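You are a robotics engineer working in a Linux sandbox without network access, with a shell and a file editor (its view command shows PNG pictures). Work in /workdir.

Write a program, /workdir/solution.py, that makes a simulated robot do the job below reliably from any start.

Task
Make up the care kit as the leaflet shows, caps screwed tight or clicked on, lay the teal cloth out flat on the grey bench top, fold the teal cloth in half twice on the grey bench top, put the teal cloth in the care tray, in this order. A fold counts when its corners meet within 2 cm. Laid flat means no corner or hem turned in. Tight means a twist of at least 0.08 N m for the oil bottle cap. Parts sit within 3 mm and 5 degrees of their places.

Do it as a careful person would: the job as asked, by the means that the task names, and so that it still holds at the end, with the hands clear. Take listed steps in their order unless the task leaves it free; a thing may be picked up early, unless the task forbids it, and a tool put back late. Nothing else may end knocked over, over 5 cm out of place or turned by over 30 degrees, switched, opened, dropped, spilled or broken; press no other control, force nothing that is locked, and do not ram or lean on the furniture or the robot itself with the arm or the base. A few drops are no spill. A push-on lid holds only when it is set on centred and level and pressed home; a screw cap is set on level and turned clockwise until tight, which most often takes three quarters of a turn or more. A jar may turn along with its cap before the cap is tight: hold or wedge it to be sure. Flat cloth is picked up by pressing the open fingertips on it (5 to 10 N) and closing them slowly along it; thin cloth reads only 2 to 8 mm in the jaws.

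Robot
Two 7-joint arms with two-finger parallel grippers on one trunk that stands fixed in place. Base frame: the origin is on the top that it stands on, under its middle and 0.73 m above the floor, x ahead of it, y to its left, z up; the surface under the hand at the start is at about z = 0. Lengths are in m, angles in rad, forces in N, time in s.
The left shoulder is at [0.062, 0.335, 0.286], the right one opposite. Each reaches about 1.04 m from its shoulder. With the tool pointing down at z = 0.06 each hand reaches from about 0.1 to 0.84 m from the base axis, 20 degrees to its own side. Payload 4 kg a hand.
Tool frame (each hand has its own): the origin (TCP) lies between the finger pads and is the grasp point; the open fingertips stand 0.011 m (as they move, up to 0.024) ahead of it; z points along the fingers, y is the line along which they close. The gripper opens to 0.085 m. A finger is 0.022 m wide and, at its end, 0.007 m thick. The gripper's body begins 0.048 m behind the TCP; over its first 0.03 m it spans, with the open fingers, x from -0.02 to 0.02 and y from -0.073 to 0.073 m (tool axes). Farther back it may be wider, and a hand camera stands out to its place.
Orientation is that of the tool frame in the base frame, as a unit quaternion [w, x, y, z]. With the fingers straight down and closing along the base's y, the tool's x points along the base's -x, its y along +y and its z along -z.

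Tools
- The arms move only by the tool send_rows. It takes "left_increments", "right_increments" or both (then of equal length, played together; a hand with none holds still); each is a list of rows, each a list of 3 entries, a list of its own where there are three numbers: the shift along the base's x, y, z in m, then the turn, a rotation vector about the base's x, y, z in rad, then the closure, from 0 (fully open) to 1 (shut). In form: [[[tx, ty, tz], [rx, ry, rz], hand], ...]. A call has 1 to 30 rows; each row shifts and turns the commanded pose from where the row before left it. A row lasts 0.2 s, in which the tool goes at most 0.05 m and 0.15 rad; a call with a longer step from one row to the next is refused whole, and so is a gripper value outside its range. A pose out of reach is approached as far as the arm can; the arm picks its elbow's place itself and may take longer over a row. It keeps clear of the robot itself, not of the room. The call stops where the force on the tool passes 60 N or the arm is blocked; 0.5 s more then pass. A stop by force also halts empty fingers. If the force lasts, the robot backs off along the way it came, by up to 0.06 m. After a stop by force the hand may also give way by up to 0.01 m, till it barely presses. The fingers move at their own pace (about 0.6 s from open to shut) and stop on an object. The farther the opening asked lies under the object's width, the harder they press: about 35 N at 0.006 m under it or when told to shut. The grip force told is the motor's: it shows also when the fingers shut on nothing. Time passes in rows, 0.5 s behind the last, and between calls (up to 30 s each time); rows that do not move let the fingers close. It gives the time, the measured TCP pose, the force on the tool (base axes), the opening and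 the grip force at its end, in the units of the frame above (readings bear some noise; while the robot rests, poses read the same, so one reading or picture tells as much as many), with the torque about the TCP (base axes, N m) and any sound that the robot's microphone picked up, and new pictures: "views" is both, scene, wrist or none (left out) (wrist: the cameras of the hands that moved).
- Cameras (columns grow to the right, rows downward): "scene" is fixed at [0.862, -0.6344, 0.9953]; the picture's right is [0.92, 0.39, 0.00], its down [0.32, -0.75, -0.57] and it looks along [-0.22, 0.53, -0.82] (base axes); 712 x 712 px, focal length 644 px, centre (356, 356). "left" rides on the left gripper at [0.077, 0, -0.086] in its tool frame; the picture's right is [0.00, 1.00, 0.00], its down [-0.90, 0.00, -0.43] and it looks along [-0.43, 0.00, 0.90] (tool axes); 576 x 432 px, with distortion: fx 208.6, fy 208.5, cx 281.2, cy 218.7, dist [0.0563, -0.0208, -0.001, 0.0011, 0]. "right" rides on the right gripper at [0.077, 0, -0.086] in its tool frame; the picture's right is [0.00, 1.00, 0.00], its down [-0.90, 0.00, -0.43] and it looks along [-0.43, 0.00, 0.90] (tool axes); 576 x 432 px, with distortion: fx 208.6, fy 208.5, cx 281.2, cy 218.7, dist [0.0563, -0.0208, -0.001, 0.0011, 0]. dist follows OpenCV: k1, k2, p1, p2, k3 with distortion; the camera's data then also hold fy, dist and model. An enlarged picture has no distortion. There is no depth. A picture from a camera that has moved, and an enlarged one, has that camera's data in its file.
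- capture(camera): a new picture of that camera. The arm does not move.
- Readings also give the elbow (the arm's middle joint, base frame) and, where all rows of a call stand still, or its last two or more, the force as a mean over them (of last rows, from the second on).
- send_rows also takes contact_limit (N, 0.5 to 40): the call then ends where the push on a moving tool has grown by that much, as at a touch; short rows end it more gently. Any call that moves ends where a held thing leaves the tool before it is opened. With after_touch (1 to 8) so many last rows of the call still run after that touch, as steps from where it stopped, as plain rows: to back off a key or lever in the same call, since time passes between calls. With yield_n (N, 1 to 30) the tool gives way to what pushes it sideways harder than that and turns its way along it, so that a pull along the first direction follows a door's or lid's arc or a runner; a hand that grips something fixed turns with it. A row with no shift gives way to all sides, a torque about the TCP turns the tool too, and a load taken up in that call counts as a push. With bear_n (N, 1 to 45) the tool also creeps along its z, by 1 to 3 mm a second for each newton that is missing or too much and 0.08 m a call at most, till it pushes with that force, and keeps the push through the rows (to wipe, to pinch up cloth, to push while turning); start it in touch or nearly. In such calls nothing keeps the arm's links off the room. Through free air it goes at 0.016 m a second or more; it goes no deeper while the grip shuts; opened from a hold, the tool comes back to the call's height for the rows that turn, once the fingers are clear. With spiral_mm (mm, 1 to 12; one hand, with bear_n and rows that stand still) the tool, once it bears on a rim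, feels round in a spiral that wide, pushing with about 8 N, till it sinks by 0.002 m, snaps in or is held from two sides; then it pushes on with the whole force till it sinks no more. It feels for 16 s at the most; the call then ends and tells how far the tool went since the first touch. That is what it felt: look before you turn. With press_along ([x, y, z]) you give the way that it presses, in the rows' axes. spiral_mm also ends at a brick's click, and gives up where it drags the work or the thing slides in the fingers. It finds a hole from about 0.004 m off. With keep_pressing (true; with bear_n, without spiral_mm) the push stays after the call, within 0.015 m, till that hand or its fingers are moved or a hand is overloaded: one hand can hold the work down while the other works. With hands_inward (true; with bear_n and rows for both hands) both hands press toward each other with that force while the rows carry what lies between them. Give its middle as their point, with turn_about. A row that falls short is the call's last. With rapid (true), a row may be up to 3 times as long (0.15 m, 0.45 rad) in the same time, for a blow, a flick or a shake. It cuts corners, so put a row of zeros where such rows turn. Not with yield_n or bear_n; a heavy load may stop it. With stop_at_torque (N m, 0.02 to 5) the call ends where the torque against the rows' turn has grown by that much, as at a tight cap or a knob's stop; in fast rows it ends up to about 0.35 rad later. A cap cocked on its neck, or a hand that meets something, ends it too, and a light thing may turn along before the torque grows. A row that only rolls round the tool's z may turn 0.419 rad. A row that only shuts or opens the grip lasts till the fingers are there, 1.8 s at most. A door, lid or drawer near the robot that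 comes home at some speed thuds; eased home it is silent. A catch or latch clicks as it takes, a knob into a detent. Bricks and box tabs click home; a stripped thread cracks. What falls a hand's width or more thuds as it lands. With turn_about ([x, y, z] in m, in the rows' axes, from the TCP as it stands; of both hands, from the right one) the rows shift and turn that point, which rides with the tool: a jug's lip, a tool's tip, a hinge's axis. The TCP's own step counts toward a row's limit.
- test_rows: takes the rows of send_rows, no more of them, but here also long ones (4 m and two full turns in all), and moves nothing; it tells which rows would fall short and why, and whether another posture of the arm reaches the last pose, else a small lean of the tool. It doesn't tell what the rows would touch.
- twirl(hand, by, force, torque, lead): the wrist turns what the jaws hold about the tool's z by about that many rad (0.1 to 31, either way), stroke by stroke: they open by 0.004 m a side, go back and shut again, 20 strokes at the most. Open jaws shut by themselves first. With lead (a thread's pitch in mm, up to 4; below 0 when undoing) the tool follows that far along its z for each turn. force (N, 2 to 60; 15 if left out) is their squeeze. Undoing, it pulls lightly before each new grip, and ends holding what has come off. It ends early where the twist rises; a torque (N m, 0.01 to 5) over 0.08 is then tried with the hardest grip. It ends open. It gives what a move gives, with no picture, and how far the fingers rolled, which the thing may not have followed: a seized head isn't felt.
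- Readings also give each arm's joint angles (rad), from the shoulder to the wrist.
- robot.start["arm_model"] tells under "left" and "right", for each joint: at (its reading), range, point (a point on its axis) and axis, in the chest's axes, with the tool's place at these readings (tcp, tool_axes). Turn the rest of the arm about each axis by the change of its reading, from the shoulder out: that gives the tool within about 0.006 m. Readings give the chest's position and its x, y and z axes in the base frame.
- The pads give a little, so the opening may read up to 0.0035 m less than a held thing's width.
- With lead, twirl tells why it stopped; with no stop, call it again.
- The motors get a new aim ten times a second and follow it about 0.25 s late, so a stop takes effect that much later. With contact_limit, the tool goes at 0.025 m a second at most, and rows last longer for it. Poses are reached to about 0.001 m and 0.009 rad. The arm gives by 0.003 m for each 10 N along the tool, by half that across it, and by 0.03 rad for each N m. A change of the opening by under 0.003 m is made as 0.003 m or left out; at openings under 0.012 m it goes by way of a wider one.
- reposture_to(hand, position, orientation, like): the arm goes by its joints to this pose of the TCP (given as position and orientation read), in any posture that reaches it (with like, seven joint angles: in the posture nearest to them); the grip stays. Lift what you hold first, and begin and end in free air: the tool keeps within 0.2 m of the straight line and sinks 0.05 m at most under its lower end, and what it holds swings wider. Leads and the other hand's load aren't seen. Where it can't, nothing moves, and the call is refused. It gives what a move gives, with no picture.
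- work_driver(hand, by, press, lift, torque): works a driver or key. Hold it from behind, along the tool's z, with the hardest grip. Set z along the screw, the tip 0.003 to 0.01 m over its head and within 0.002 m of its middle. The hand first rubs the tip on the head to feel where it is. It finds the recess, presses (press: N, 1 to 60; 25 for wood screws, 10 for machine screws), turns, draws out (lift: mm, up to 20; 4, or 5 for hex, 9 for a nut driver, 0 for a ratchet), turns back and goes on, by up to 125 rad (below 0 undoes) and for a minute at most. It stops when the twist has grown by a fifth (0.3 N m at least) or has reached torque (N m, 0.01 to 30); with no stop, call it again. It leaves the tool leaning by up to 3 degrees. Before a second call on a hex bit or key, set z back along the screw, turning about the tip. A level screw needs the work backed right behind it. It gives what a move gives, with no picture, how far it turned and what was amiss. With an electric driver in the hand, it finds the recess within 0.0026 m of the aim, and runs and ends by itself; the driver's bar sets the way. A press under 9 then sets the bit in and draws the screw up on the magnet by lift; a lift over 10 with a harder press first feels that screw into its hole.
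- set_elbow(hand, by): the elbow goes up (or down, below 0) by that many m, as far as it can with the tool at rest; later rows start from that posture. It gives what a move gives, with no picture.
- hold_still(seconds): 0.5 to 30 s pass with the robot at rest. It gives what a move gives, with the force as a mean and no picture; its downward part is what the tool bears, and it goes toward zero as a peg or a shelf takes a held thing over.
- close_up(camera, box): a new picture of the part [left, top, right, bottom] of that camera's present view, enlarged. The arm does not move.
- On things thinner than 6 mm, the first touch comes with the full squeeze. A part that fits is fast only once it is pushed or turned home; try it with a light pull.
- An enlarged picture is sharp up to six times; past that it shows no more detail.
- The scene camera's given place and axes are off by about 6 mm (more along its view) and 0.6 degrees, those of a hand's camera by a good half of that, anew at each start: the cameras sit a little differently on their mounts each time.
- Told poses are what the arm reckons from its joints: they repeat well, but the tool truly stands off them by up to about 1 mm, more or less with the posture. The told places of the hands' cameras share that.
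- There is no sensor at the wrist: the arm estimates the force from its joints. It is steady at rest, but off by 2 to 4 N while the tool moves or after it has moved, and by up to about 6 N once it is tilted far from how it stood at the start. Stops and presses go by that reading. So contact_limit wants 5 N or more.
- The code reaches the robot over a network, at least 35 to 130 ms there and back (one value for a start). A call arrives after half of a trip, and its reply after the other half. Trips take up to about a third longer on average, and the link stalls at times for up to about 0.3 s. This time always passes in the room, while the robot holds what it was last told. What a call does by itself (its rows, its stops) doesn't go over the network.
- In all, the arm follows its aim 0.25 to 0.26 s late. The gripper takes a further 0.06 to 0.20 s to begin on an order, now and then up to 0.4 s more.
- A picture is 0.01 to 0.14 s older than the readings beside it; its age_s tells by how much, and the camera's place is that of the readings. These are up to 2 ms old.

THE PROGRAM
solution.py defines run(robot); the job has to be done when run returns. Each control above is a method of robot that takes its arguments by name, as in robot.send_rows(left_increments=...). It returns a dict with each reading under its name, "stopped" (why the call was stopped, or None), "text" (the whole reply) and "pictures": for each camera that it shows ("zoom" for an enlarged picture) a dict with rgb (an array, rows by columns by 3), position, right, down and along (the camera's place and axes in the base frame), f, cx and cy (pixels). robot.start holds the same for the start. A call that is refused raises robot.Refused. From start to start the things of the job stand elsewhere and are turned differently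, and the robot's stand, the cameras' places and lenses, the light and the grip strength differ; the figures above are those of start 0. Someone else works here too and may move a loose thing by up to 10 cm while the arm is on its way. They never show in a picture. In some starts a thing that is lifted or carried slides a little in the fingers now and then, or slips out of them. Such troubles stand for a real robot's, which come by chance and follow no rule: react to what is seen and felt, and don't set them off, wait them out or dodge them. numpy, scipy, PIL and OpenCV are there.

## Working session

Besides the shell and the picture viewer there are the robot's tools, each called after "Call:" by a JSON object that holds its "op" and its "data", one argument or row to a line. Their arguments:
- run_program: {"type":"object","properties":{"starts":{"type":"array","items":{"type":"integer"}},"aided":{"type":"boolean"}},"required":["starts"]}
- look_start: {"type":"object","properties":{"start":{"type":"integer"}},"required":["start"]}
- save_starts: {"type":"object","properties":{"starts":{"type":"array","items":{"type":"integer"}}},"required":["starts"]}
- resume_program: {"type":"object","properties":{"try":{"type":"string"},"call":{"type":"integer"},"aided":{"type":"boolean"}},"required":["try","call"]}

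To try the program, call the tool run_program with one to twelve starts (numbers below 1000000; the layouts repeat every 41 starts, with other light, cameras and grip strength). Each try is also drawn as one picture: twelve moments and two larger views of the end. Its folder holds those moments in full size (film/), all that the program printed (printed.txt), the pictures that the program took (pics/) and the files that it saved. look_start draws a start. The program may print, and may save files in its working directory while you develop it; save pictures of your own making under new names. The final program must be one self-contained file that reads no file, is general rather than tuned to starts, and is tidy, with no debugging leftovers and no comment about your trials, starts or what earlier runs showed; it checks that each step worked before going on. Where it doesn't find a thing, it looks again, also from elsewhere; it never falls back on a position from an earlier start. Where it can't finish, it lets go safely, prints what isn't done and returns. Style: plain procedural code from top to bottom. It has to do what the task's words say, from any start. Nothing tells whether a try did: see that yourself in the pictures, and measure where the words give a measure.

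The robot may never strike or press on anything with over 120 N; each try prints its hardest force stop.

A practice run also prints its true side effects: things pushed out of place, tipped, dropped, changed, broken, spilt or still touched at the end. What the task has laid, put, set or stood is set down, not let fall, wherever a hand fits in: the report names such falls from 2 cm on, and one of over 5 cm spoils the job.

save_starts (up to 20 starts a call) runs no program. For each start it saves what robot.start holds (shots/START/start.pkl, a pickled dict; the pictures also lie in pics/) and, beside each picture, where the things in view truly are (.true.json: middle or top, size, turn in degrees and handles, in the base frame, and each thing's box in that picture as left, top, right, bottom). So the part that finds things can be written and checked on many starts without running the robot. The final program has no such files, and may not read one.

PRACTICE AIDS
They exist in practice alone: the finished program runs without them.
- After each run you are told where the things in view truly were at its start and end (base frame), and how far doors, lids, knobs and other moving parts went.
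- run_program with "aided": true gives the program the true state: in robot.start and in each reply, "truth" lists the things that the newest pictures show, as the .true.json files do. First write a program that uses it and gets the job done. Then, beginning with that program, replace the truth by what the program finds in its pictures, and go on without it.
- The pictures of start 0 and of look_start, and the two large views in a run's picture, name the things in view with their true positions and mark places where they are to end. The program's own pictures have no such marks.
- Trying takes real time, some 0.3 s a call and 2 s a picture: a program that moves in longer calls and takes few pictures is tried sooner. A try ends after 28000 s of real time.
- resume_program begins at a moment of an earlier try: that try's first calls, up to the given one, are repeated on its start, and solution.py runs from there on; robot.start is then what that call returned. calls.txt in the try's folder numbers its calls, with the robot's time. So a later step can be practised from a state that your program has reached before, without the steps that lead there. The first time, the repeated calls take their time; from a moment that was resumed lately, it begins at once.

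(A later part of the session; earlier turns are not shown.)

```bash
cd /workdir && cat mm.py; for s in 1 2 3 7 15; do echo == $s; awk '/TRUTH.* flat /{p=1} p' runs/031_start$s/log.txt | grep -E "^(TRUTH|STAGE|GAPS|CLAMP)|OFF|test|stopped" | cut -c1-260; done
```

```text
import sys,glob,numpy as np,cv2
from PIL import Image
# mm.py RUN size start:a-b start:a,b ...   one row per arg
run=sys.argv[1]; size=int(sys.argv[2]); rows=[]
for arg in sys.argv[3:]:
    s,ids=arg.split(':'); d='/workdir/runs/%s_start%s'%(run,s); ks=[]
    for i in ids.split(','):
        if '-' in i: a,b=map(int,i.split('-')); ks+=list(range(a,b+1))
        else: ks.append(int(i))
    ims=[]
    for k in ks:
        try: im=np.array(Image.open(d+'/v%03d.png'%k).convert('RGB'))
        except Exception: continue
        im=np.clip(im*(120/max(np.median(im),1)),0,255).astype(np.uint8)
        f=size/max(im.shape[:2]); im=cv2.resize(im,None,fx=f,fy=f,interpolation=cv2.INTER_AREA)
        c=np.zeros((size,size,3),np.uint8); c[:im.shape[0],:im.shape[1]]=im[:size,:size]; cv2.putText(c,'%s:%d'%(s,k),(3,16),0,0.55,(255,255,0),2); ims.append(c)
    rows.append(ims)
n=max(map(len,rows))
Image.fromarray(np.vstack([np.hstack(r+[np.zeros_like(r[0])]*(n-len(r))) for r in rows])).save('/workdir/tmp/m.png')
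== 1
TRUTH 1 flat A0.98 0.97 0.01 pairs [290.0, 290.0, 293.0, 295.0, 406.0, 420.0] ((0.67 -0.192 0.001) (0.687 0.101 0.001) (0.393 0.124 0.001) (0.381 -0.166 0.001))
STAGE slid 37 ((757 -254 -28) (747 37 -24) (475 40 1) (484 -250 1)) (273 275 290 291 390 408)
TRUTH 1 slid1 A0.89 0.92 0.009 pairs [268.0, 271.0, 290.0, 290.0, 388.0, 404.0] ((0.75 -0.254 -0.03) (0.745 0.036 -0.025) (0.475 0.04 0.001) (0.484 -0.25 0.001))
CLAMP [0.7614, -0.1081, 0.006] 0.1218 [0.004, 0.0, 0.027] [[0.75, -0.254, -0.03], [0.745, 0.036, -0.025]] ((0.6353 0.6411) (0.6747 0.6705) (0.677 0.6728) (0.6841 0.6653)) True
STAGE under 41 ((750 -249 -30) (745 36 -25) (475 40 1) (484 -250 1)) (268 271 285 290 388 400)
GAPS (0.0016 0.0019) ([2.0, -3.7, -1.6] [-0.8, 2.7, 1.0])
STAGE clamped 44 ((752 -235 12) (744 26 12) (480 38 1) (487 -251 1)) (261 265 266 289 378 386)
STAGE hang 47 ((626 -234 110) (630 33 99) (476 39 1) (487 -251 1)) (177 183 267 290 330 333)
STAGE laid 48 ((494 -231 17) (513 27 20) (459 41 1) (474 -248 2)) (30 59 259 275 278 289)
TRUTH 1 fold1 A0.50 0.51 0.02 pairs [22.0, 37.0, 265.0, 278.0, 281.0, 291.0] ((0.487 -0.238 0.016) (0.488 0.027 0.02) (0.459 0.041 0.001) (0.476 -0.25 0.001))
STAGE slid 53 ((406 -6 17) (673 -12 19) (687 18 1) (391 1 2)) (22 38 267 282 283 296)
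TRUTH 1 turned A0.50 0.5 0.016 pairs [22.0, 33.0, 268.0, 282.0, 283.0, 295.0] ((0.406 -0.005 0.016) (0.674 -0.009 0.016) (0.687 0.017 0.001) (0.392 0.002 0.001))
STAGE slid 56 ((490 3 17) (761 -8 7) (749 17 -28) (475 10 2)) (22 45 263 271 276 287)
TRUTH 1 slid2 A0.46 0.48 0.017 pairs [22.0, 46.0, 262.0, 271.0, 275.0, 287.0] ((0.49 0.003 0.017) (0.761 -0.008 0.008) (0.748 0.017 -0.028) (0.475 0.01 0.002))
CLAMP [0.7578, -0.0626, 0.006] 0.049 [0.004, 0.0, 0.0256] [[0.761, -0.008, 0.008], [0.748, 0.017, -0.028]] ((0.6302 0.6231) (0.6704 0.658) (0.6726 0.6602) (0.6825 0.6613)) True
STAGE under 60 ((490 3 17) (761 -8 9) (747 10 -28) (475 10 2)) (22 43 261 271 274 287)
GAPS (0.0024 0.0024) ([2.1, -4.2, -0.9] [-0.1, 3.9, 0.6])
STAGE clamped 63 ((499 1 17) (760 -5 25) (752 -12 11) (484 9 2)) (18 23 253 261 269 277)
STAGE hang 66 ((500 2 17) (623 2 127) (624 -7 114) (485 9 2)) (16 22 158 165 179 186)
STAGE laid 67 ((491 5 14) (483 -1 34) (490 -11 21) (480 9 1)) (17 17 18 22 30 35)
TRUTH 1 fold2 A0.25 0.25 0.019 pairs [9.0, 10.0, 16.0, 16.0, 16.0, 18.0] ((0.486 0.008 0.008) (0.472 0.003 0.001) (0.476 -0.001 0.016) (0.479 0.008 0.001))
STAGE slid 72 ((766 17 -14) (755 31 -15) (767 28 2) (757 25 -24)) (11 16 18 19 21 28)
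TRUTH 1 slid3 A0.25 0.25 0.017 pairs [11.0, 17.0, 19.0, 20.0, 22.0, 28.0] ((0.766 0.016 -0.015) (0.754 0.031 -0.016) (0.767 0.028 0.001) (0.756 0.025 -0.025))
CLAMP [0.758, -0.0391, 0.006] 0.0488 [0.004, 0.0, 0.0235] [[0.766, 0.016, -0.015], [0.754, 0.031, -0.016], [0.767, 0.028, 0.001], [0.756, 0.025, -0.025]] ((0.618 0.6319) (0.6581 0.6674) (0.6601 0.6694) (0.6702 0.6705)) True
STAGE under 76 ((766 16 -15) (754 31 -16) (767 28 1) (756 25 -25)) (11 17 19 20 22 28)
GAPS (0.0027 0.0081) ([2.4, -4.6, 0.4] [-0.8, 1.7, 1.4])
STAGE clamped 79 ((769 3 9) (762 19 25) (752 -9 1) (763 8 3)) (10 20 22 24 25 38)
STAGE hang 82 ((429 295 192) (427 316 203) (418 299 173) (430 304 187)) (10 19 20 22 24 36)
STAGE laid 83 ((584 317 19) (576 326 36) (568 303 14) (575 321 16)) (10 19 21 21 22 33)
TRUTH 1 end A0.23 0.24 0.034 pairs [16.0, 17.0, 18.0, 30.0, 32.0, 39.0] ((0.591 0.329 0.02) (0.579 0.339 0.019) (0.581 0.301 0.026) (0.579 0.327 0.007))
== 2
TRUTH 2 flat A0.97 0.97 0.01 pairs [287.0, 288.0, 290.0, 293.0, 406.0, 413.0] ((0.373 0.121 0.002) (0.392 -0.166 0.001) (0.685 -0.149 0.001) (0.659 0.14 0.001))
STAGE slid 21 ((476 42 1) (475 -244 1) (753 -251 -26) (747 39 -17)) (272 279 286 290 393 404)
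TRUTH 2 slid1 A0.88 0.91 0.009 pairs [272.0, 277.0, 286.0, 289.0, 393.0, 402.0] ((0.476 0.042 0.001) (0.475 -0.244 0.001) (0.751 -0.25 -0.026) (0.747 0.039 -0.02))
CLAMP [0.76, -0.109, 0.006] 0.1216 [0.004, 0.0, 0.0242] [[0.751, -0.25, -0.026], [0.747, 0.039, -0.02]] ((0.6305 0.6456) (0.6766 0.6809) (0.6827 0.687) (0.6857 0.6761)) True
STAGE under 24 ((476 42 1) (475 -244 1) (751 -250 -26) (747 39 -20)) (272 277 286 289 393 402)
GAPS (0.0017 0.0017) ([-0.6, 0.1, -1.2] [-0.6, 0.0, 0.6])
STAGE clamped 27 ((479 36 1) (487 -253 1) (753 -235 6) (759 26 16)) (261 267 281 289 385 390)
STAGE hang 30 ((478 36 2) (486 -253 1) (624 -229 106) (630 30 116)) (175 190 259 289 320 338)
STAGE laid 31 ((473 37 1) (476 -254 1) (493 -227 11) (498 34 23)) (33 33 261 265 290 291)
TRUTH 2 fold1 A0.50 0.51 0.015 pairs [19.0, 26.0, 275.0, 280.0, 290.0, 295.0] ((0.473 0.037 0.001) (0.476 -0.253 0.001) (0.48 -0.238 0.012) (0.498 0.041 0.008))
STAGE slid 36 ((687 23 4) (395 11 1) (411 7 12) (693 -4 7)) (20 28 277 282 292 298)
TRUTH 2 turned A0.50 0.5 0.015 pairs [17.0, 28.0, 277.0, 282.0, 291.0, 296.0] ((0.687 0.023 0.001) (0.396 0.012 0.001) (0.41 0.01 0.01) (0.692 -0.004 0.007))
STAGE slid 39 ((760 20 -10) (473 15 1) (488 13 10) (768 -8 -9)) (18 29 273 281 287 296)
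TRUTH 2 slid2 A0.49 0.5 0.015 pairs [18.0, 29.0, 273.0, 281.0, 287.0, 296.0] ((0.76 0.02 -0.009) (0.473 0.015 0.001) (0.488 0.013 0.01) (0.768 -0.008 -0.009))
CLAMP [0.7517, -0.0594, 0.006] 0.0491 [0.004, 0.0, 0.0123] [[0.76, 0.02, -0.009], [0.768, -0.008, -0.009]] ((0.6109 0.6226) (0.6572 0.6627) (0.6618 0.6674) (0.6685 0.664)) True
STAGE under 43 ((761 13 -10) (473 15 1) (488 13 10) (769 -9 -6)) (18 24 274 282 288 297)
GAPS (0.0023 0.0) ([-1.3, -1.0, 3.6] [0.2, -0.6, 1.5])
STAGE clamped 46 ((757 13 29) (475 6 1) (489 5 9) (766 -6 20)) (16 23 269 277 283 292)
STAGE hang 49 ((617 10 127) (467 3 1) (481 3 9) (616 -13 123)) (16 23 177 180 193 196)
STAGE laid 50 ((477 9 33) (461 4 1) (474 3 7) (472 -8 18)) (14 16 23 24 27 36)
TRUTH 2 fold2 A0.26 0.27 0.032 pairs [6.0, 8.0, 12.0, 19.0, 23.0, 23.0] ((0.474 0.019 0.013) (0.461 0.004 0.001) (0.473 0.003 0.002) (0.468 0.0 0.002))
STAGE slid 55 ((770 25 5) (751 40 -4) (751 29 -1) (747 34 0)) (6 8 11 20 25 26)
TRUTH 2 slid3 A0.26 0.27 0.031 pairs [6.0, 8.0, 11.0, 19.0, 24.0, 24.0] ((0.769 0.025 0.003) (0.751 0.04 -0.004) (0.751 0.029 -0.001) (0.747 0.034 0.0))
CLAMP [0.7435, -0.0337, 0.006] 0.0511 [0.004, 0.0, 0.0088] [[0.769, 0.025, 0.003], [0.751, 0.04, -0.004], [0.751, 0.029, -0.001], [0.747, 0.034, 0.0]] ((0.5806 0.6362) (0.6257 0.6745) (0.6301 0.6786) (0.6383 0.6736)) True
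  mv t=301.5 w=1127 (l 20 [0.7314, 0.0171, 0.0307] e [10.5, 9.6, 16.0] gap 0.0836 0.0 F [1.4, 10.1, 17.2] q7 0.49 OFF) (r 20 [0.7333, -0.0834, 0.0187] e [6.4, -6.2, 4.0] gap 0.0861 2.6 F [7.6, -5.2, 6.1] q7 0.979 )
  mv t=303.1 w=1133 (l 15 [0.7277, 0.0159, 0.1594] e [186.9, -292.7, -184.6] gap 0.0853 0.2 F [-1.4, 1.3, -6.7] q7 0.335 OFF) (r 15 [0.7413, -0.0861, 0.0391] e [321.3, 363.9, -240.9] gap 0.0848 0.0 F [0.4, 2.3, -0.4] q7 0.77 OFF) stops so far: 1 stopped in row
  mv t=304.1 w=1137 (r 12 [0.7384, -0.0957, 0.0315] e [288.4, 354.3, -298.5] gap 0.084 3.1 F [-0.8, -1.6, 1.8] q7 0.846 OFF) stops so far: 2, the hardest at 60 N stopped in row 2 (right hand): the force on the tool passed its limit at 60 N (the readings are fr
TRUTH 2 end A0.26 0.27 0.031 pairs [8.0, 8.0, 11.0, 19.0, 25.0, 26.0] ((0.769 0.025 0.005) (0.75 0.04 -0.003) (0.751 0.029 0.0) (0.745 0.034 0.0))
== 3
TRUTH 3 flat A0.99 0.98 0.007 pairs [290.0, 290.0, 291.0, 293.0, 406.0, 417.0] ((0.421 -0.189 0.006) (0.711 -0.168 0.005) (0.698 0.122 0.001) (0.409 0.104 0.001))
STAGE slid 21 ((471 -253 5) (763 -253 -9) (751 37 -26) (481 39 1)) (271 291 292 292 404 406)
TRUTH 3 slid1 A0.92 0.94 0.007 pairs [272.0, 291.0, 292.0, 292.0, 405.0, 406.0] ((0.471 -0.253 0.005) (0.763 -0.253 -0.008) (0.752 0.037 -0.026) (0.481 0.039 0.001))
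CLAMP [0.7592, -0.1085, 0.006] 0.1236 [0.004, 0.0, 0.0242] [[0.763, -0.253, -0.008], [0.752, 0.037, -0.026]] ((0.6237 0.6516) (0.6699 0.6864) (0.676 0.6924) (0.6796 0.6807)) True
STAGE under 25 ((471 -253 5) (763 -253 -8) (752 37 -26) (481 39 1)) (272 291 292 292 405 406)
GAPS (0.0088 0.0016) ([-2.3, 1.7, -0.5] [-4.0, -0.1, 3.3])
STAGE clamped 28 ((472 -253 5) (762 -247 19) (750 27 8) (483 38 1)) (267 274 290 291 395 399)
STAGE hang 31 ((468 -253 6) (624 -245 127) (631 27 108) (484 38 1)) (182 198 273 291 340 340)
STAGE laid 32 ((476 -258 4) (481 -245 28) (490 23 18) (421 22 1)) (28 71 268 275 282 285)
TRUTH 3 fold1 A0.47 0.48 0.023 pairs [4.0, 29.0, 284.0, 286.0, 290.0, 291.0] ((0.478 -0.259 0.004) (0.481 -0.257 0.005) (0.447 0.025 0.003) (0.418 0.026 0.001))
STAGE slid 37 ((397 9 4) (401 7 5) (686 -16 6) (691 10 1)) (5 27 286 290 290 294)
TRUTH 3 turned A0.47 0.49 0.02 pairs [4.0, 28.0, 287.0, 290.0, 291.0, 294.0] ((0.397 0.009 0.004) (0.4 0.007 0.005) (0.686 -0.017 0.004) (0.691 0.01 0.001))
STAGE slid 40 ((471 11 4) (474 9 4) (757 -20 -6) (759 5 -14)) (4 26 285 286 288 289)
TRUTH 3 slid2 A0.46 0.47 0.02 pairs [4.0, 27.0, 284.0, 286.0, 288.0, 290.0] ((0.47 0.011 0.004) (0.474 0.009 0.004) (0.756 -0.021 -0.007) (0.759 0.005 -0.015))
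CLAMP [0.7531, -0.0594, 0.006] 0.0509 [0.004, 0.0, 0.0165] [[0.756, -0.021, -0.007], [0.759, 0.005, -0.015]] ((0.6102 0.6257) (0.6569 0.6659) (0.662 0.671) (0.6688 0.6672)) True
STAGE under 44 ((470 11 4) (474 9 4) (756 -21 -7) (759 5 -15)) (4 27 284 286 288 290)
GAPS (0.0023 0.002) ([-3.4, -1.2, 3.6] [-2.7, 3.4, 5.6])
STAGE clamped 47 ((473 11 4) (476 9 5) (759 -29 10) (761 -3 21)) (4 28 286 286 289 289)
STAGE hang 50 ((463 12 4) (466 10 5) (610 -29 108) (618 -7 122)) (4 27 181 185 193 196)
STAGE laid 51 ((460 12 2) (463 9 3) (477 -16 2) (472 -8 24)) (4 24 28 29 32 33)
TRUTH 3 fold2 A0.25 0.25 0.028 pairs [4.0, 27.0, 31.0, 32.0, 35.0, 36.0] ((0.46 0.012 0.002) (0.463 0.009 0.003) (0.474 -0.02 0.003) (0.472 -0.009 0.028))
STAGE slid 56 ((762 37 -26) (767 33 -17) (744 24 2) (758 22 29)) (11 30 31 36 48 57)
TRUTH 3 slid3 A0.24 0.24 0.028 pairs [12.0, 30.0, 30.0, 35.0, 47.0, 56.0] ((0.76 0.038 -0.026) (0.766 0.033 -0.017) (0.744 0.024 0.002) (0.759 0.022 0.028))
CLAMP [0.7647, -0.0339, 0.006] 0.052 [0.004, 0.0, 0.0242] [[0.76, 0.038, -0.026], [0.766, 0.033, -0.017], [0.744, 0.024, 0.002], [0.759, 0.022, 0.028]] ((0.6128 0.6398) (0.6602 0.6823) (0.6664 0.6883) (0.6721 0.6854)) True
STAGE under 60 ((760 38 -26) (766 33 -17) (744 24 2) (759 22 28)) (12 30 30 35 47 56)
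GAPS (0.0032 0.0023) ([-3.3, -1.3, 4.0] [-2.8, 3.7, 1.4])
STAGE clamped 63 ((770 25 23) (770 27 26) (735 24 9) (770 20 20)) (4 6 9 37 38 39)
  test right hand would fall short: row 9, 10 (row 9: joint 4 at its end (1 is at the shoulder); short by 0.015 m and 0.14 rad; no clear posture reaches the last pose from here; it does with the tool turned by [0.122, -0.454, -0.227] rad about the base axes)
STAGE hang 66 ((513 344 206) (512 347 209) (505 365 174) (511 342 200)) (4 7 10 35 39 40)
  mv t=336.8 w=1377 (l 11 [0.6359, 0.3701, 0.0473] e [-13.3, -8.4, 8.8] gap 0.0032 34.6 F [-3.1, -8.0, 1.3] q7 0.492 OFF) (r 11 [0.6402, 0.2547, 0.0595] e [-26.6, -0.1, 21.0] gap 0.002 34.6 F [-0.4, 10.3, 0.3] q7 -0.005 OFF)
STAGE laid 67 ((649 366 45) (648 368 49) (611 367 32) (649 362 41)) (5 6 10 39 40 41)
  mv t=341.5 w=1396 (l 10 [0.6309, 0.4122, 0.1802] e [-12.8, 1.4, 8.5] gap 0.016 0.1 F [-0.6, 1.3, -0.5] q7 0.461 OFF) (r 10 [0.6454, 0.2134, 0.1912] e [-25.1, -8.8, 19.5] gap 0.016 0.0 F [-1.0, -0.1, 0.2] q7 -0.054 OFF)
  mv t=343.6 w=1398 (l 16 [0.631, 0.4121, 0.2007] e [58.6, 103.8, -143.3] gap 0.0851 0.0 F [-0.8, 2.2, -0.3] q7 0.45 OFF) (r 16 [0.6454, 0.2134, 0.1913] e [225.4, 663.4, -88.7] gap 0.0851 0.1 F [-1.1, -0.1, 0.2] q7 -0.054 OFF)
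TRUTH 3 end A0.22 0.22 0.043 pairs [11.0, 18.0, 23.0, 34.0, 43.0, 44.0] ((0.644 0.399 0.009) (0.654 0.394 0.007) (0.612 0.388 0.01) (0.654 0.382 0.021))
== 7
TRUTH 7 flat A0.99 0.99 0.006 pairs [287.0, 288.0, 295.0, 297.0, 410.0, 415.0] ((0.691 -0.177 0.001) (0.396 -0.172 0.001) (0.397 0.116 0.001) (0.684 0.12 0.003))
STAGE slid 24 ((758 -254 -24) (475 -249 1) (477 39 1) (758 41 -9)) (281 284 288 295 405 407)
TRUTH 7 slid1 A0.90 0.92 0.007 pairs [281.0, 282.0, 288.0, 295.0, 405.0, 405.0] ((0.756 -0.254 -0.025) (0.475 -0.249 0.001) (0.477 0.039 0.001) (0.758 0.041 -0.012))
CLAMP [0.7584, -0.1091, 0.006] 0.1216 [0.004, 0.0, 0.0235] [[0.756, -0.254, -0.025], [0.758, 0.041, -0.012]] ((0.6251 0.6484) (0.6712 0.6832) (0.6772 0.6892) (0.6807 0.6778)) True
STAGE under 28 ((755 -250 -25) (475 -249 1) (477 39 1) (758 41 -12)) (281 281 288 291 402 405)
GAPS (0.0015 0.0015) ([-0.9, 1.8, 1.2] [1.8, 1.0, 1.6])
STAGE clamped 31 ((756 -238 10) (477 -250 1) (479 38 1) (756 30 20)) (268 278 279 288 391 396)
STAGE hang 34 ((623 -233 111) (477 -250 1) (479 38 1) (627 35 121)) (184 191 268 288 326 344)
STAGE laid 35 ((489 -233 15) (470 -251 1) (477 38 2) (493 36 28)) (30 31 269 272 289 289)
TRUTH 7 fold1 A0.50 0.5 0.016 pairs [13.0, 16.0, 280.0, 284.0, 290.0, 295.0] ((0.477 -0.241 0.012) (0.47 -0.251 0.001) (0.477 0.039 0.002) (0.489 0.043 0.004))
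STAGE slid 40 ((408 8 12) (397 13 1) (690 15 2) (695 2 2)) (14 16 282 287 293 298)
TRUTH 7 turned A0.50 0.5 0.015 pairs [14.0, 15.0, 282.0, 286.0, 291.0, 295.0] ((0.407 0.008 0.012) (0.398 0.014 0.001) (0.689 0.015 0.002) (0.693 0.002 0.002))
STAGE slid 43 ((486 13 12) (476 19 1) (752 11 -24) (762 -1 -21)) (16 16 268 277 278 288)
TRUTH 7 slid2 A0.48 0.5 0.012 pairs [15.0, 16.0, 268.0, 277.0, 277.0, 286.0] ((0.486 0.013 0.012) (0.476 0.019 0.001) (0.752 0.011 -0.024) (0.761 0.0 -0.021))
CLAMP [0.7536, -0.0605, 0.006] 0.0502 [0.004, 0.0, 0.0228] [[0.752, 0.011, -0.024], [0.761, 0.0, -0.021]] ((0.619 0.6178) (0.6651 0.6586) (0.6711 0.6646) (0.6767 0.662)) True
  mv t=277.7 w=1053 (l 32 [0.7424, 0.0127, 0.0061] e [7.7, 5.5, 5.4] gap 0.0856 0.8 F [5.4, 6.7, 3.6] q7 0.595 ) (r 32 [0.7389, -0.1378, 0.0172] e [5.7, -9.9, 16.5] gap 0.0809 0.1 F [2.4, -10.6, 20.9] q7 -2.115 OFF)
TRUTH 7 fold2 A0.48 0.5 0.012 pairs [15.0, 16.0, 268.0, 277.0, 277.0, 286.0] ((0.486 0.013 0.012) (0.476 0.019 0.001) (0.752 0.011 -0.024) (0.761 0.0 -0.021))
== 15
TRUTH 15 flat A0.97 0.95 0.008 pairs [282.0, 285.0, 294.0, 294.0, 406.0, 411.0] ((0.424 -0.186 0.001) (0.706 -0.196 0.003) (0.721 0.098 0.001) (0.427 0.099 0.001))
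STAGE slid 29 ((474 -243 1) (758 -255 -21) (755 38 -25) (484 44 1)) (272 285 287 293 398 406)
TRUTH 15 slid1 A0.90 0.92 0.008 pairs [273.0, 286.0, 287.0, 292.0, 398.0, 406.0] ((0.474 -0.243 0.001) (0.759 -0.254 -0.018) (0.755 0.038 -0.027) (0.484 0.044 0.001))
CLAMP [0.7603, -0.1081, 0.006] 0.1227 [0.004, 0.0, 0.0249] [[0.759, -0.254, -0.018], [0.755, 0.038, -0.027]] ((0.6392 0.6352) (0.6782 0.6647) (0.6803 0.6669) (0.6867 0.6599)) True
STAGE under 33 ((474 -243 1) (759 -249 -18) (755 34 -27) (484 44 1)) (273 283 286 287 396 402)
GAPS (0.0015 0.0015) ([-1.7, -1.2, 1.0] [0.4, 1.9, 0.9])
STAGE clamped 36 ((476 -243 1) (759 -234 15) (766 26 21) (484 44 1)) (260 283 283 287 391 396)
STAGE hang 39 ((476 -243 1) (623 -228 116) (630 29 120) (484 44 1)) (187 189 257 287 326 334)
STAGE laid 40 ((475 -244 1) (486 -226 19) (495 34 25) (470 44 1)) (28 36 260 271 280 288)
TRUTH 15 fold1 A0.50 0.5 0.022 pairs [17.0, 21.0, 278.0, 280.0, 288.0, 289.0] ((0.475 -0.244 0.001) (0.488 -0.234 0.007) (0.491 0.044 0.005) (0.47 0.045 0.001))
STAGE slid 45 ((397 14 1) (408 1 7) (688 -4 5) (688 18 1)) (18 22 280 281 291 292)
TRUTH 15 turned A0.51 0.51 0.023 pairs [18.0, 21.0, 280.0, 281.0, 290.0, 291.0] ((0.397 0.015 0.001) (0.407 0.001 0.007) (0.687 -0.004 0.005) (0.687 0.017 0.001))
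STAGE slid 48 ((477 18 1) (487 4 7) (762 -5 -15) (751 16 -24)) (18 25 266 275 276 286)
TRUTH 15 slid2 A0.49 0.5 0.016 pairs [18.0, 26.0, 265.0, 274.0, 276.0, 286.0] ((0.477 0.018 0.001) (0.487 0.004 0.007) (0.762 -0.005 -0.015) (0.75 0.016 -0.024))
CLAMP [0.7571, -0.0597, 0.006] 0.0517 [0.004, 0.0, 0.0228] [[0.762, -0.005, -0.015], [0.75, 0.016, -0.024]] ((0.6281 0.6235) (0.6679 0.6582) (0.6699 0.6602) (0.6796 0.6611)) True
STAGE under 52 ((477 18 1) (487 4 7) (762 -5 -15) (750 15 -24)) (18 25 265 274 276 286)
GAPS (0.0024 0.0112) ([-1.0, -2.0, 0.2] [0.4, 2.0, 1.5])
STAGE clamped 55 ((479 18 1) (488 4 7) (764 -6 18) (745 0 12)) (18 21 257 267 276 287)
STAGE hang 58 ((478 18 1) (487 2 7) (622 -6 125) (625 4 109)) (19 19 172 179 183 192)
STAGE laid 59 ((477 18 1) (481 0 7) (480 0 22) (496 1 20)) (15 16 19 20 28 32)
TRUTH 15 fold2 A0.26 0.26 0.025 pairs [8.0, 16.0, 20.0, 22.0, 23.0, 26.0] ((0.476 0.017 0.001) (0.478 -0.006 0.003) (0.471 -0.004 0.005) (0.488 -0.001 0.015))
STAGE slid 64 ((759 24 -22) (751 21 1) (753 27 2) (757 10 13)) (6 17 21 25 25 38)
TRUTH 15 slid3 A0.26 0.26 0.026 pairs [7.0, 18.0, 21.0, 25.0, 25.0, 38.0] ((0.76 0.024 -0.022) (0.75 0.021 0.001) (0.753 0.027 0.002) (0.757 0.01 0.013))
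CLAMP [0.7508, -0.0444, 0.006] 0.0493 [0.004, 0.0, 0.0214] [[0.76, 0.024, -0.022], [0.75, 0.021, 0.001], [0.753, 0.027, 0.002], [0.757, 0.01, 0.013]] ((0.6216 0.618) (0.6594 0.652) (0.6613 0.6539) (0.6702 0.6562)) True
  mv t=398.9 w=1487 (l 20 [0.7395, -0.0032, 0.0035] e [7.9, 7.9, 5.4] gap 0.0869 1.5 F [4.8, 6.1, 6.1] q7 0.347 ) (r 20 [0.7397, -0.0884, 0.0118] e [8.3, -10.7, 13.7] gap 0.0816 0.1 F [1.4, -11.3, 16.3] q7 0.871 OFF) hardest press of base, trunk or arm so far:
  mv t=400.5 w=1494 (l 16 [0.722, 0.0057, 0.0316] e [164.3, -283.1, -312.4] gap 0.0845 0.1 F [-6.0, 5.6, -6.2] q7 0.255 OFF) (r 16 [0.736, -0.0875, 0.1434] e [316.0, 362.5, -136.6] gap 0.0851 0.0 F [0.5, 0.5, -4.7] q7 0.677 OFF) hardest press of base, trunk or
  mv t=404.1 w=1500 (r 11 [0.4528, -0.4497, 0.3467] e [2.8, 0.3, 16.7] gap 0.0851 0.0 F [-0.1, 1.7, -1.9] q7 0.716 OFF) hardest press of base, trunk or arm so far: 47 N stops so far: 1
  mv t=412.0 w=1508 (l 13 [0.4538, 0.443, 0.3472] e [3.8, -7.0, 17.2] gap 0.0851 0.0 F [0.6, -1.2, -0.4] q7 0.25 OFF) hardest press of base, trunk or arm so far: 47 N stops so far: 1
TRUTH 15 end A0.05 0.25 0.026 pairs [9.0, 17.0, 20.0, 21.0, 22.0, 34.0] ((0.751 0.022 -0.019) (0.747 0.021 0.001) (0.75 0.029 0.002) (0.755 0.012 0.013))
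```

```bash
cd /workdir && python3 mm.py 031 390 7:28-32 7:33-37 2:24-28 2:29-33
```

```text
(no output)
```

View /workdir/tmp/m.png

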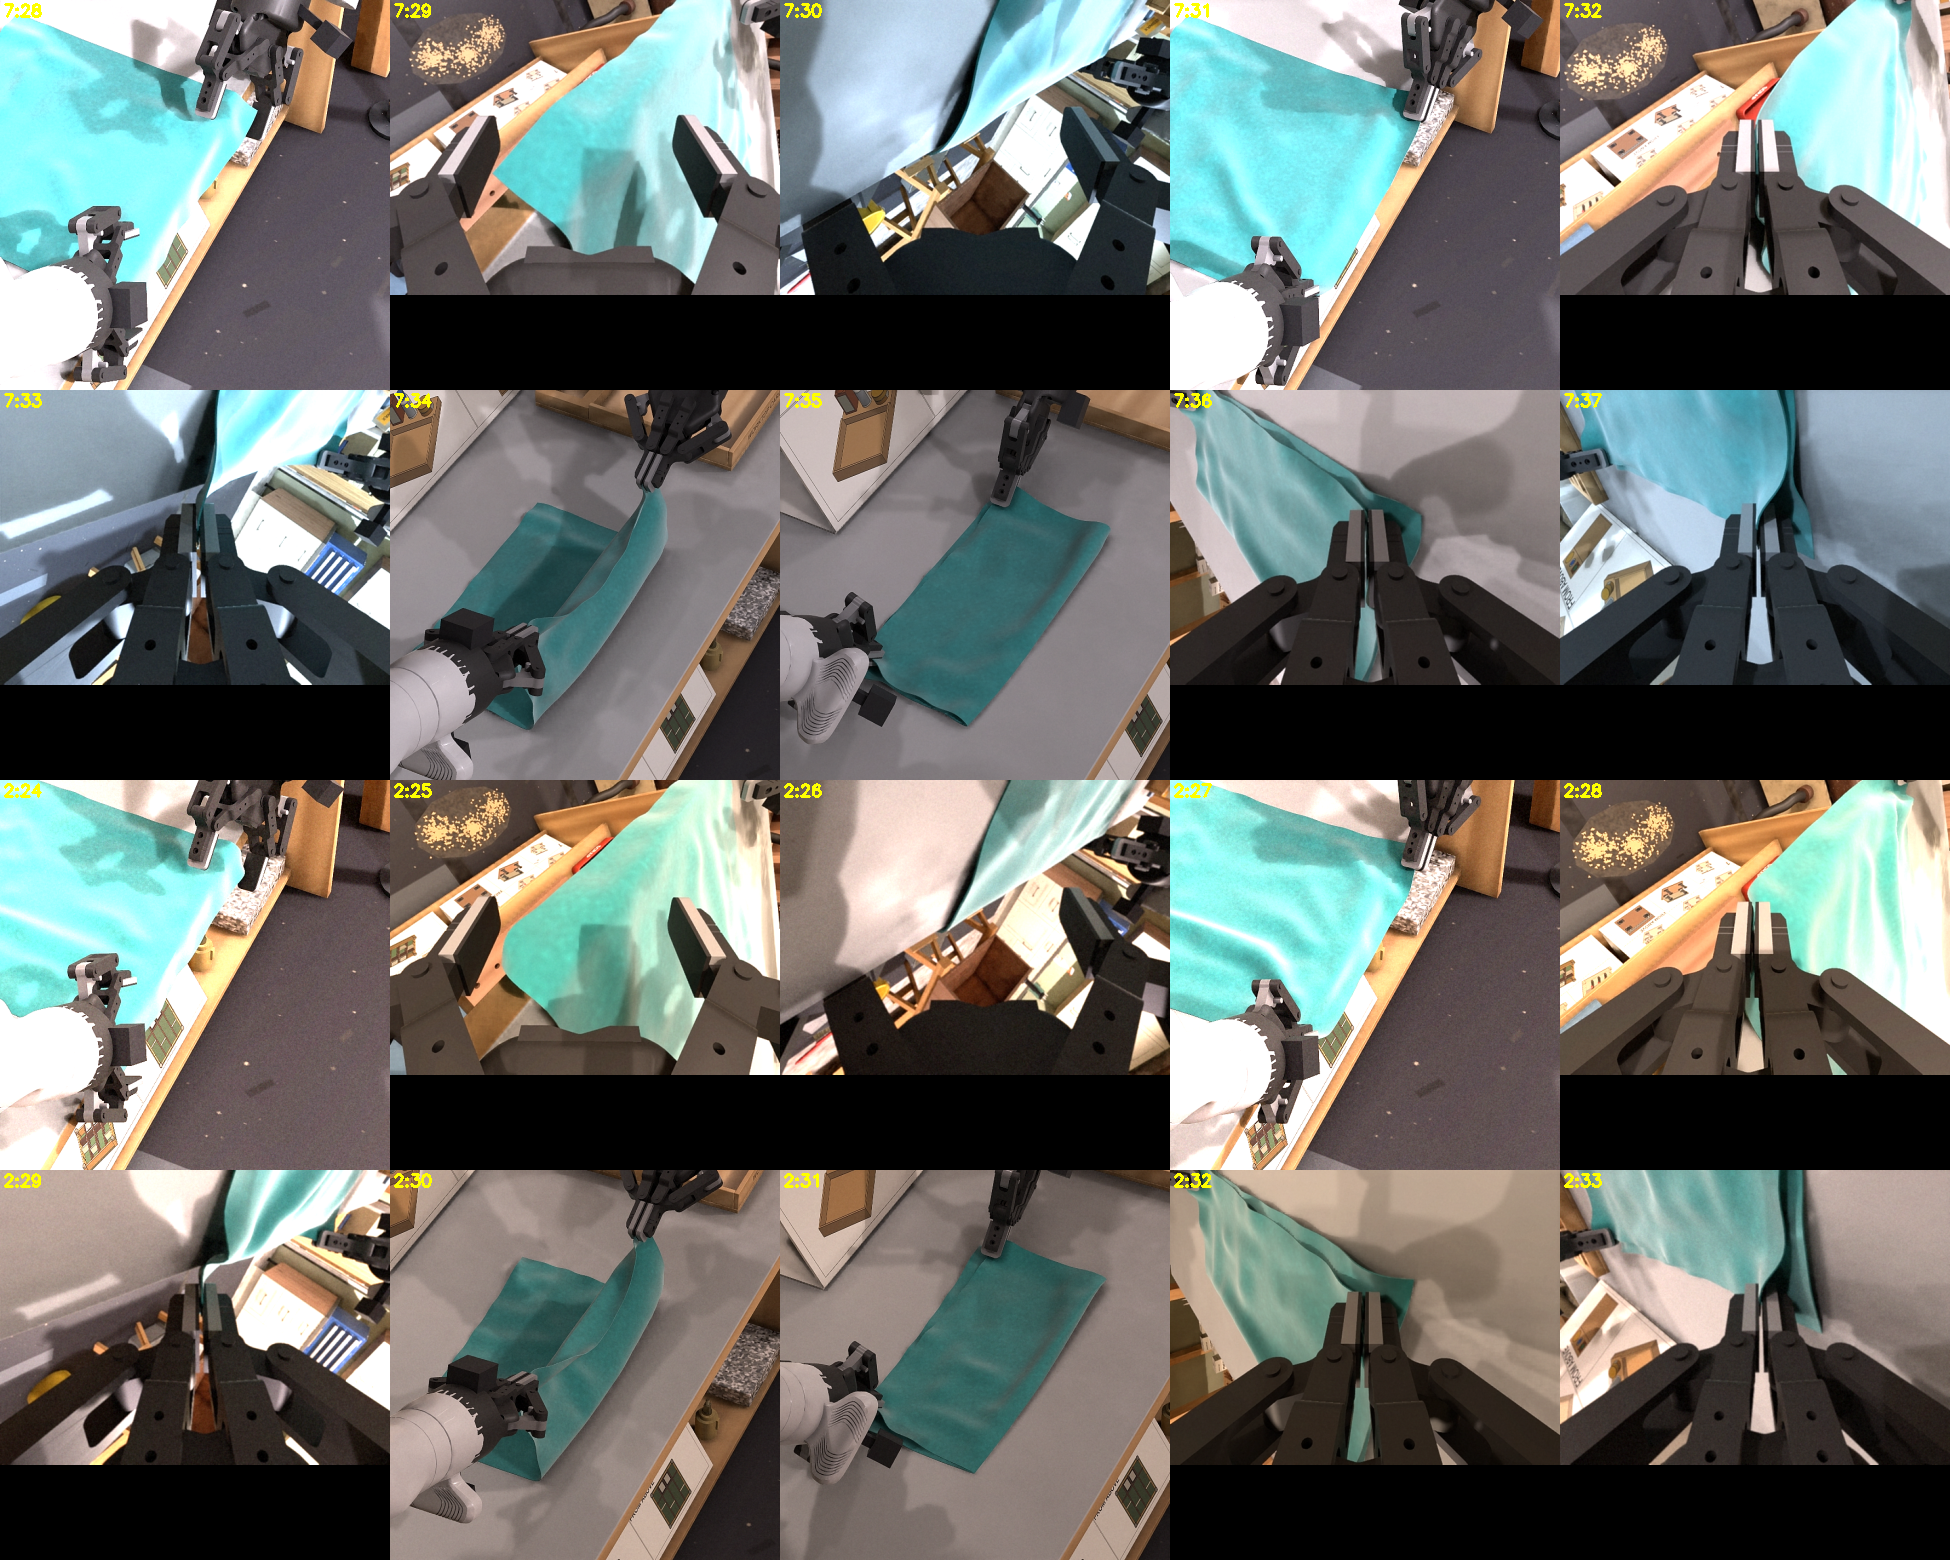

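```bash
cd /workdir && python3 mm.py 031 390 1:51,52,58,60,61 1:62-66 1:67-71 1:72,75-78 1:79-83 && cp tmp/m.png tmp/m1.png; python3 mm.py 031 390 1:84-87 2:35,41,43-45 2:46-50 2:51-54,57 15:44,50,52,55,59
```

```text
(no output)
```

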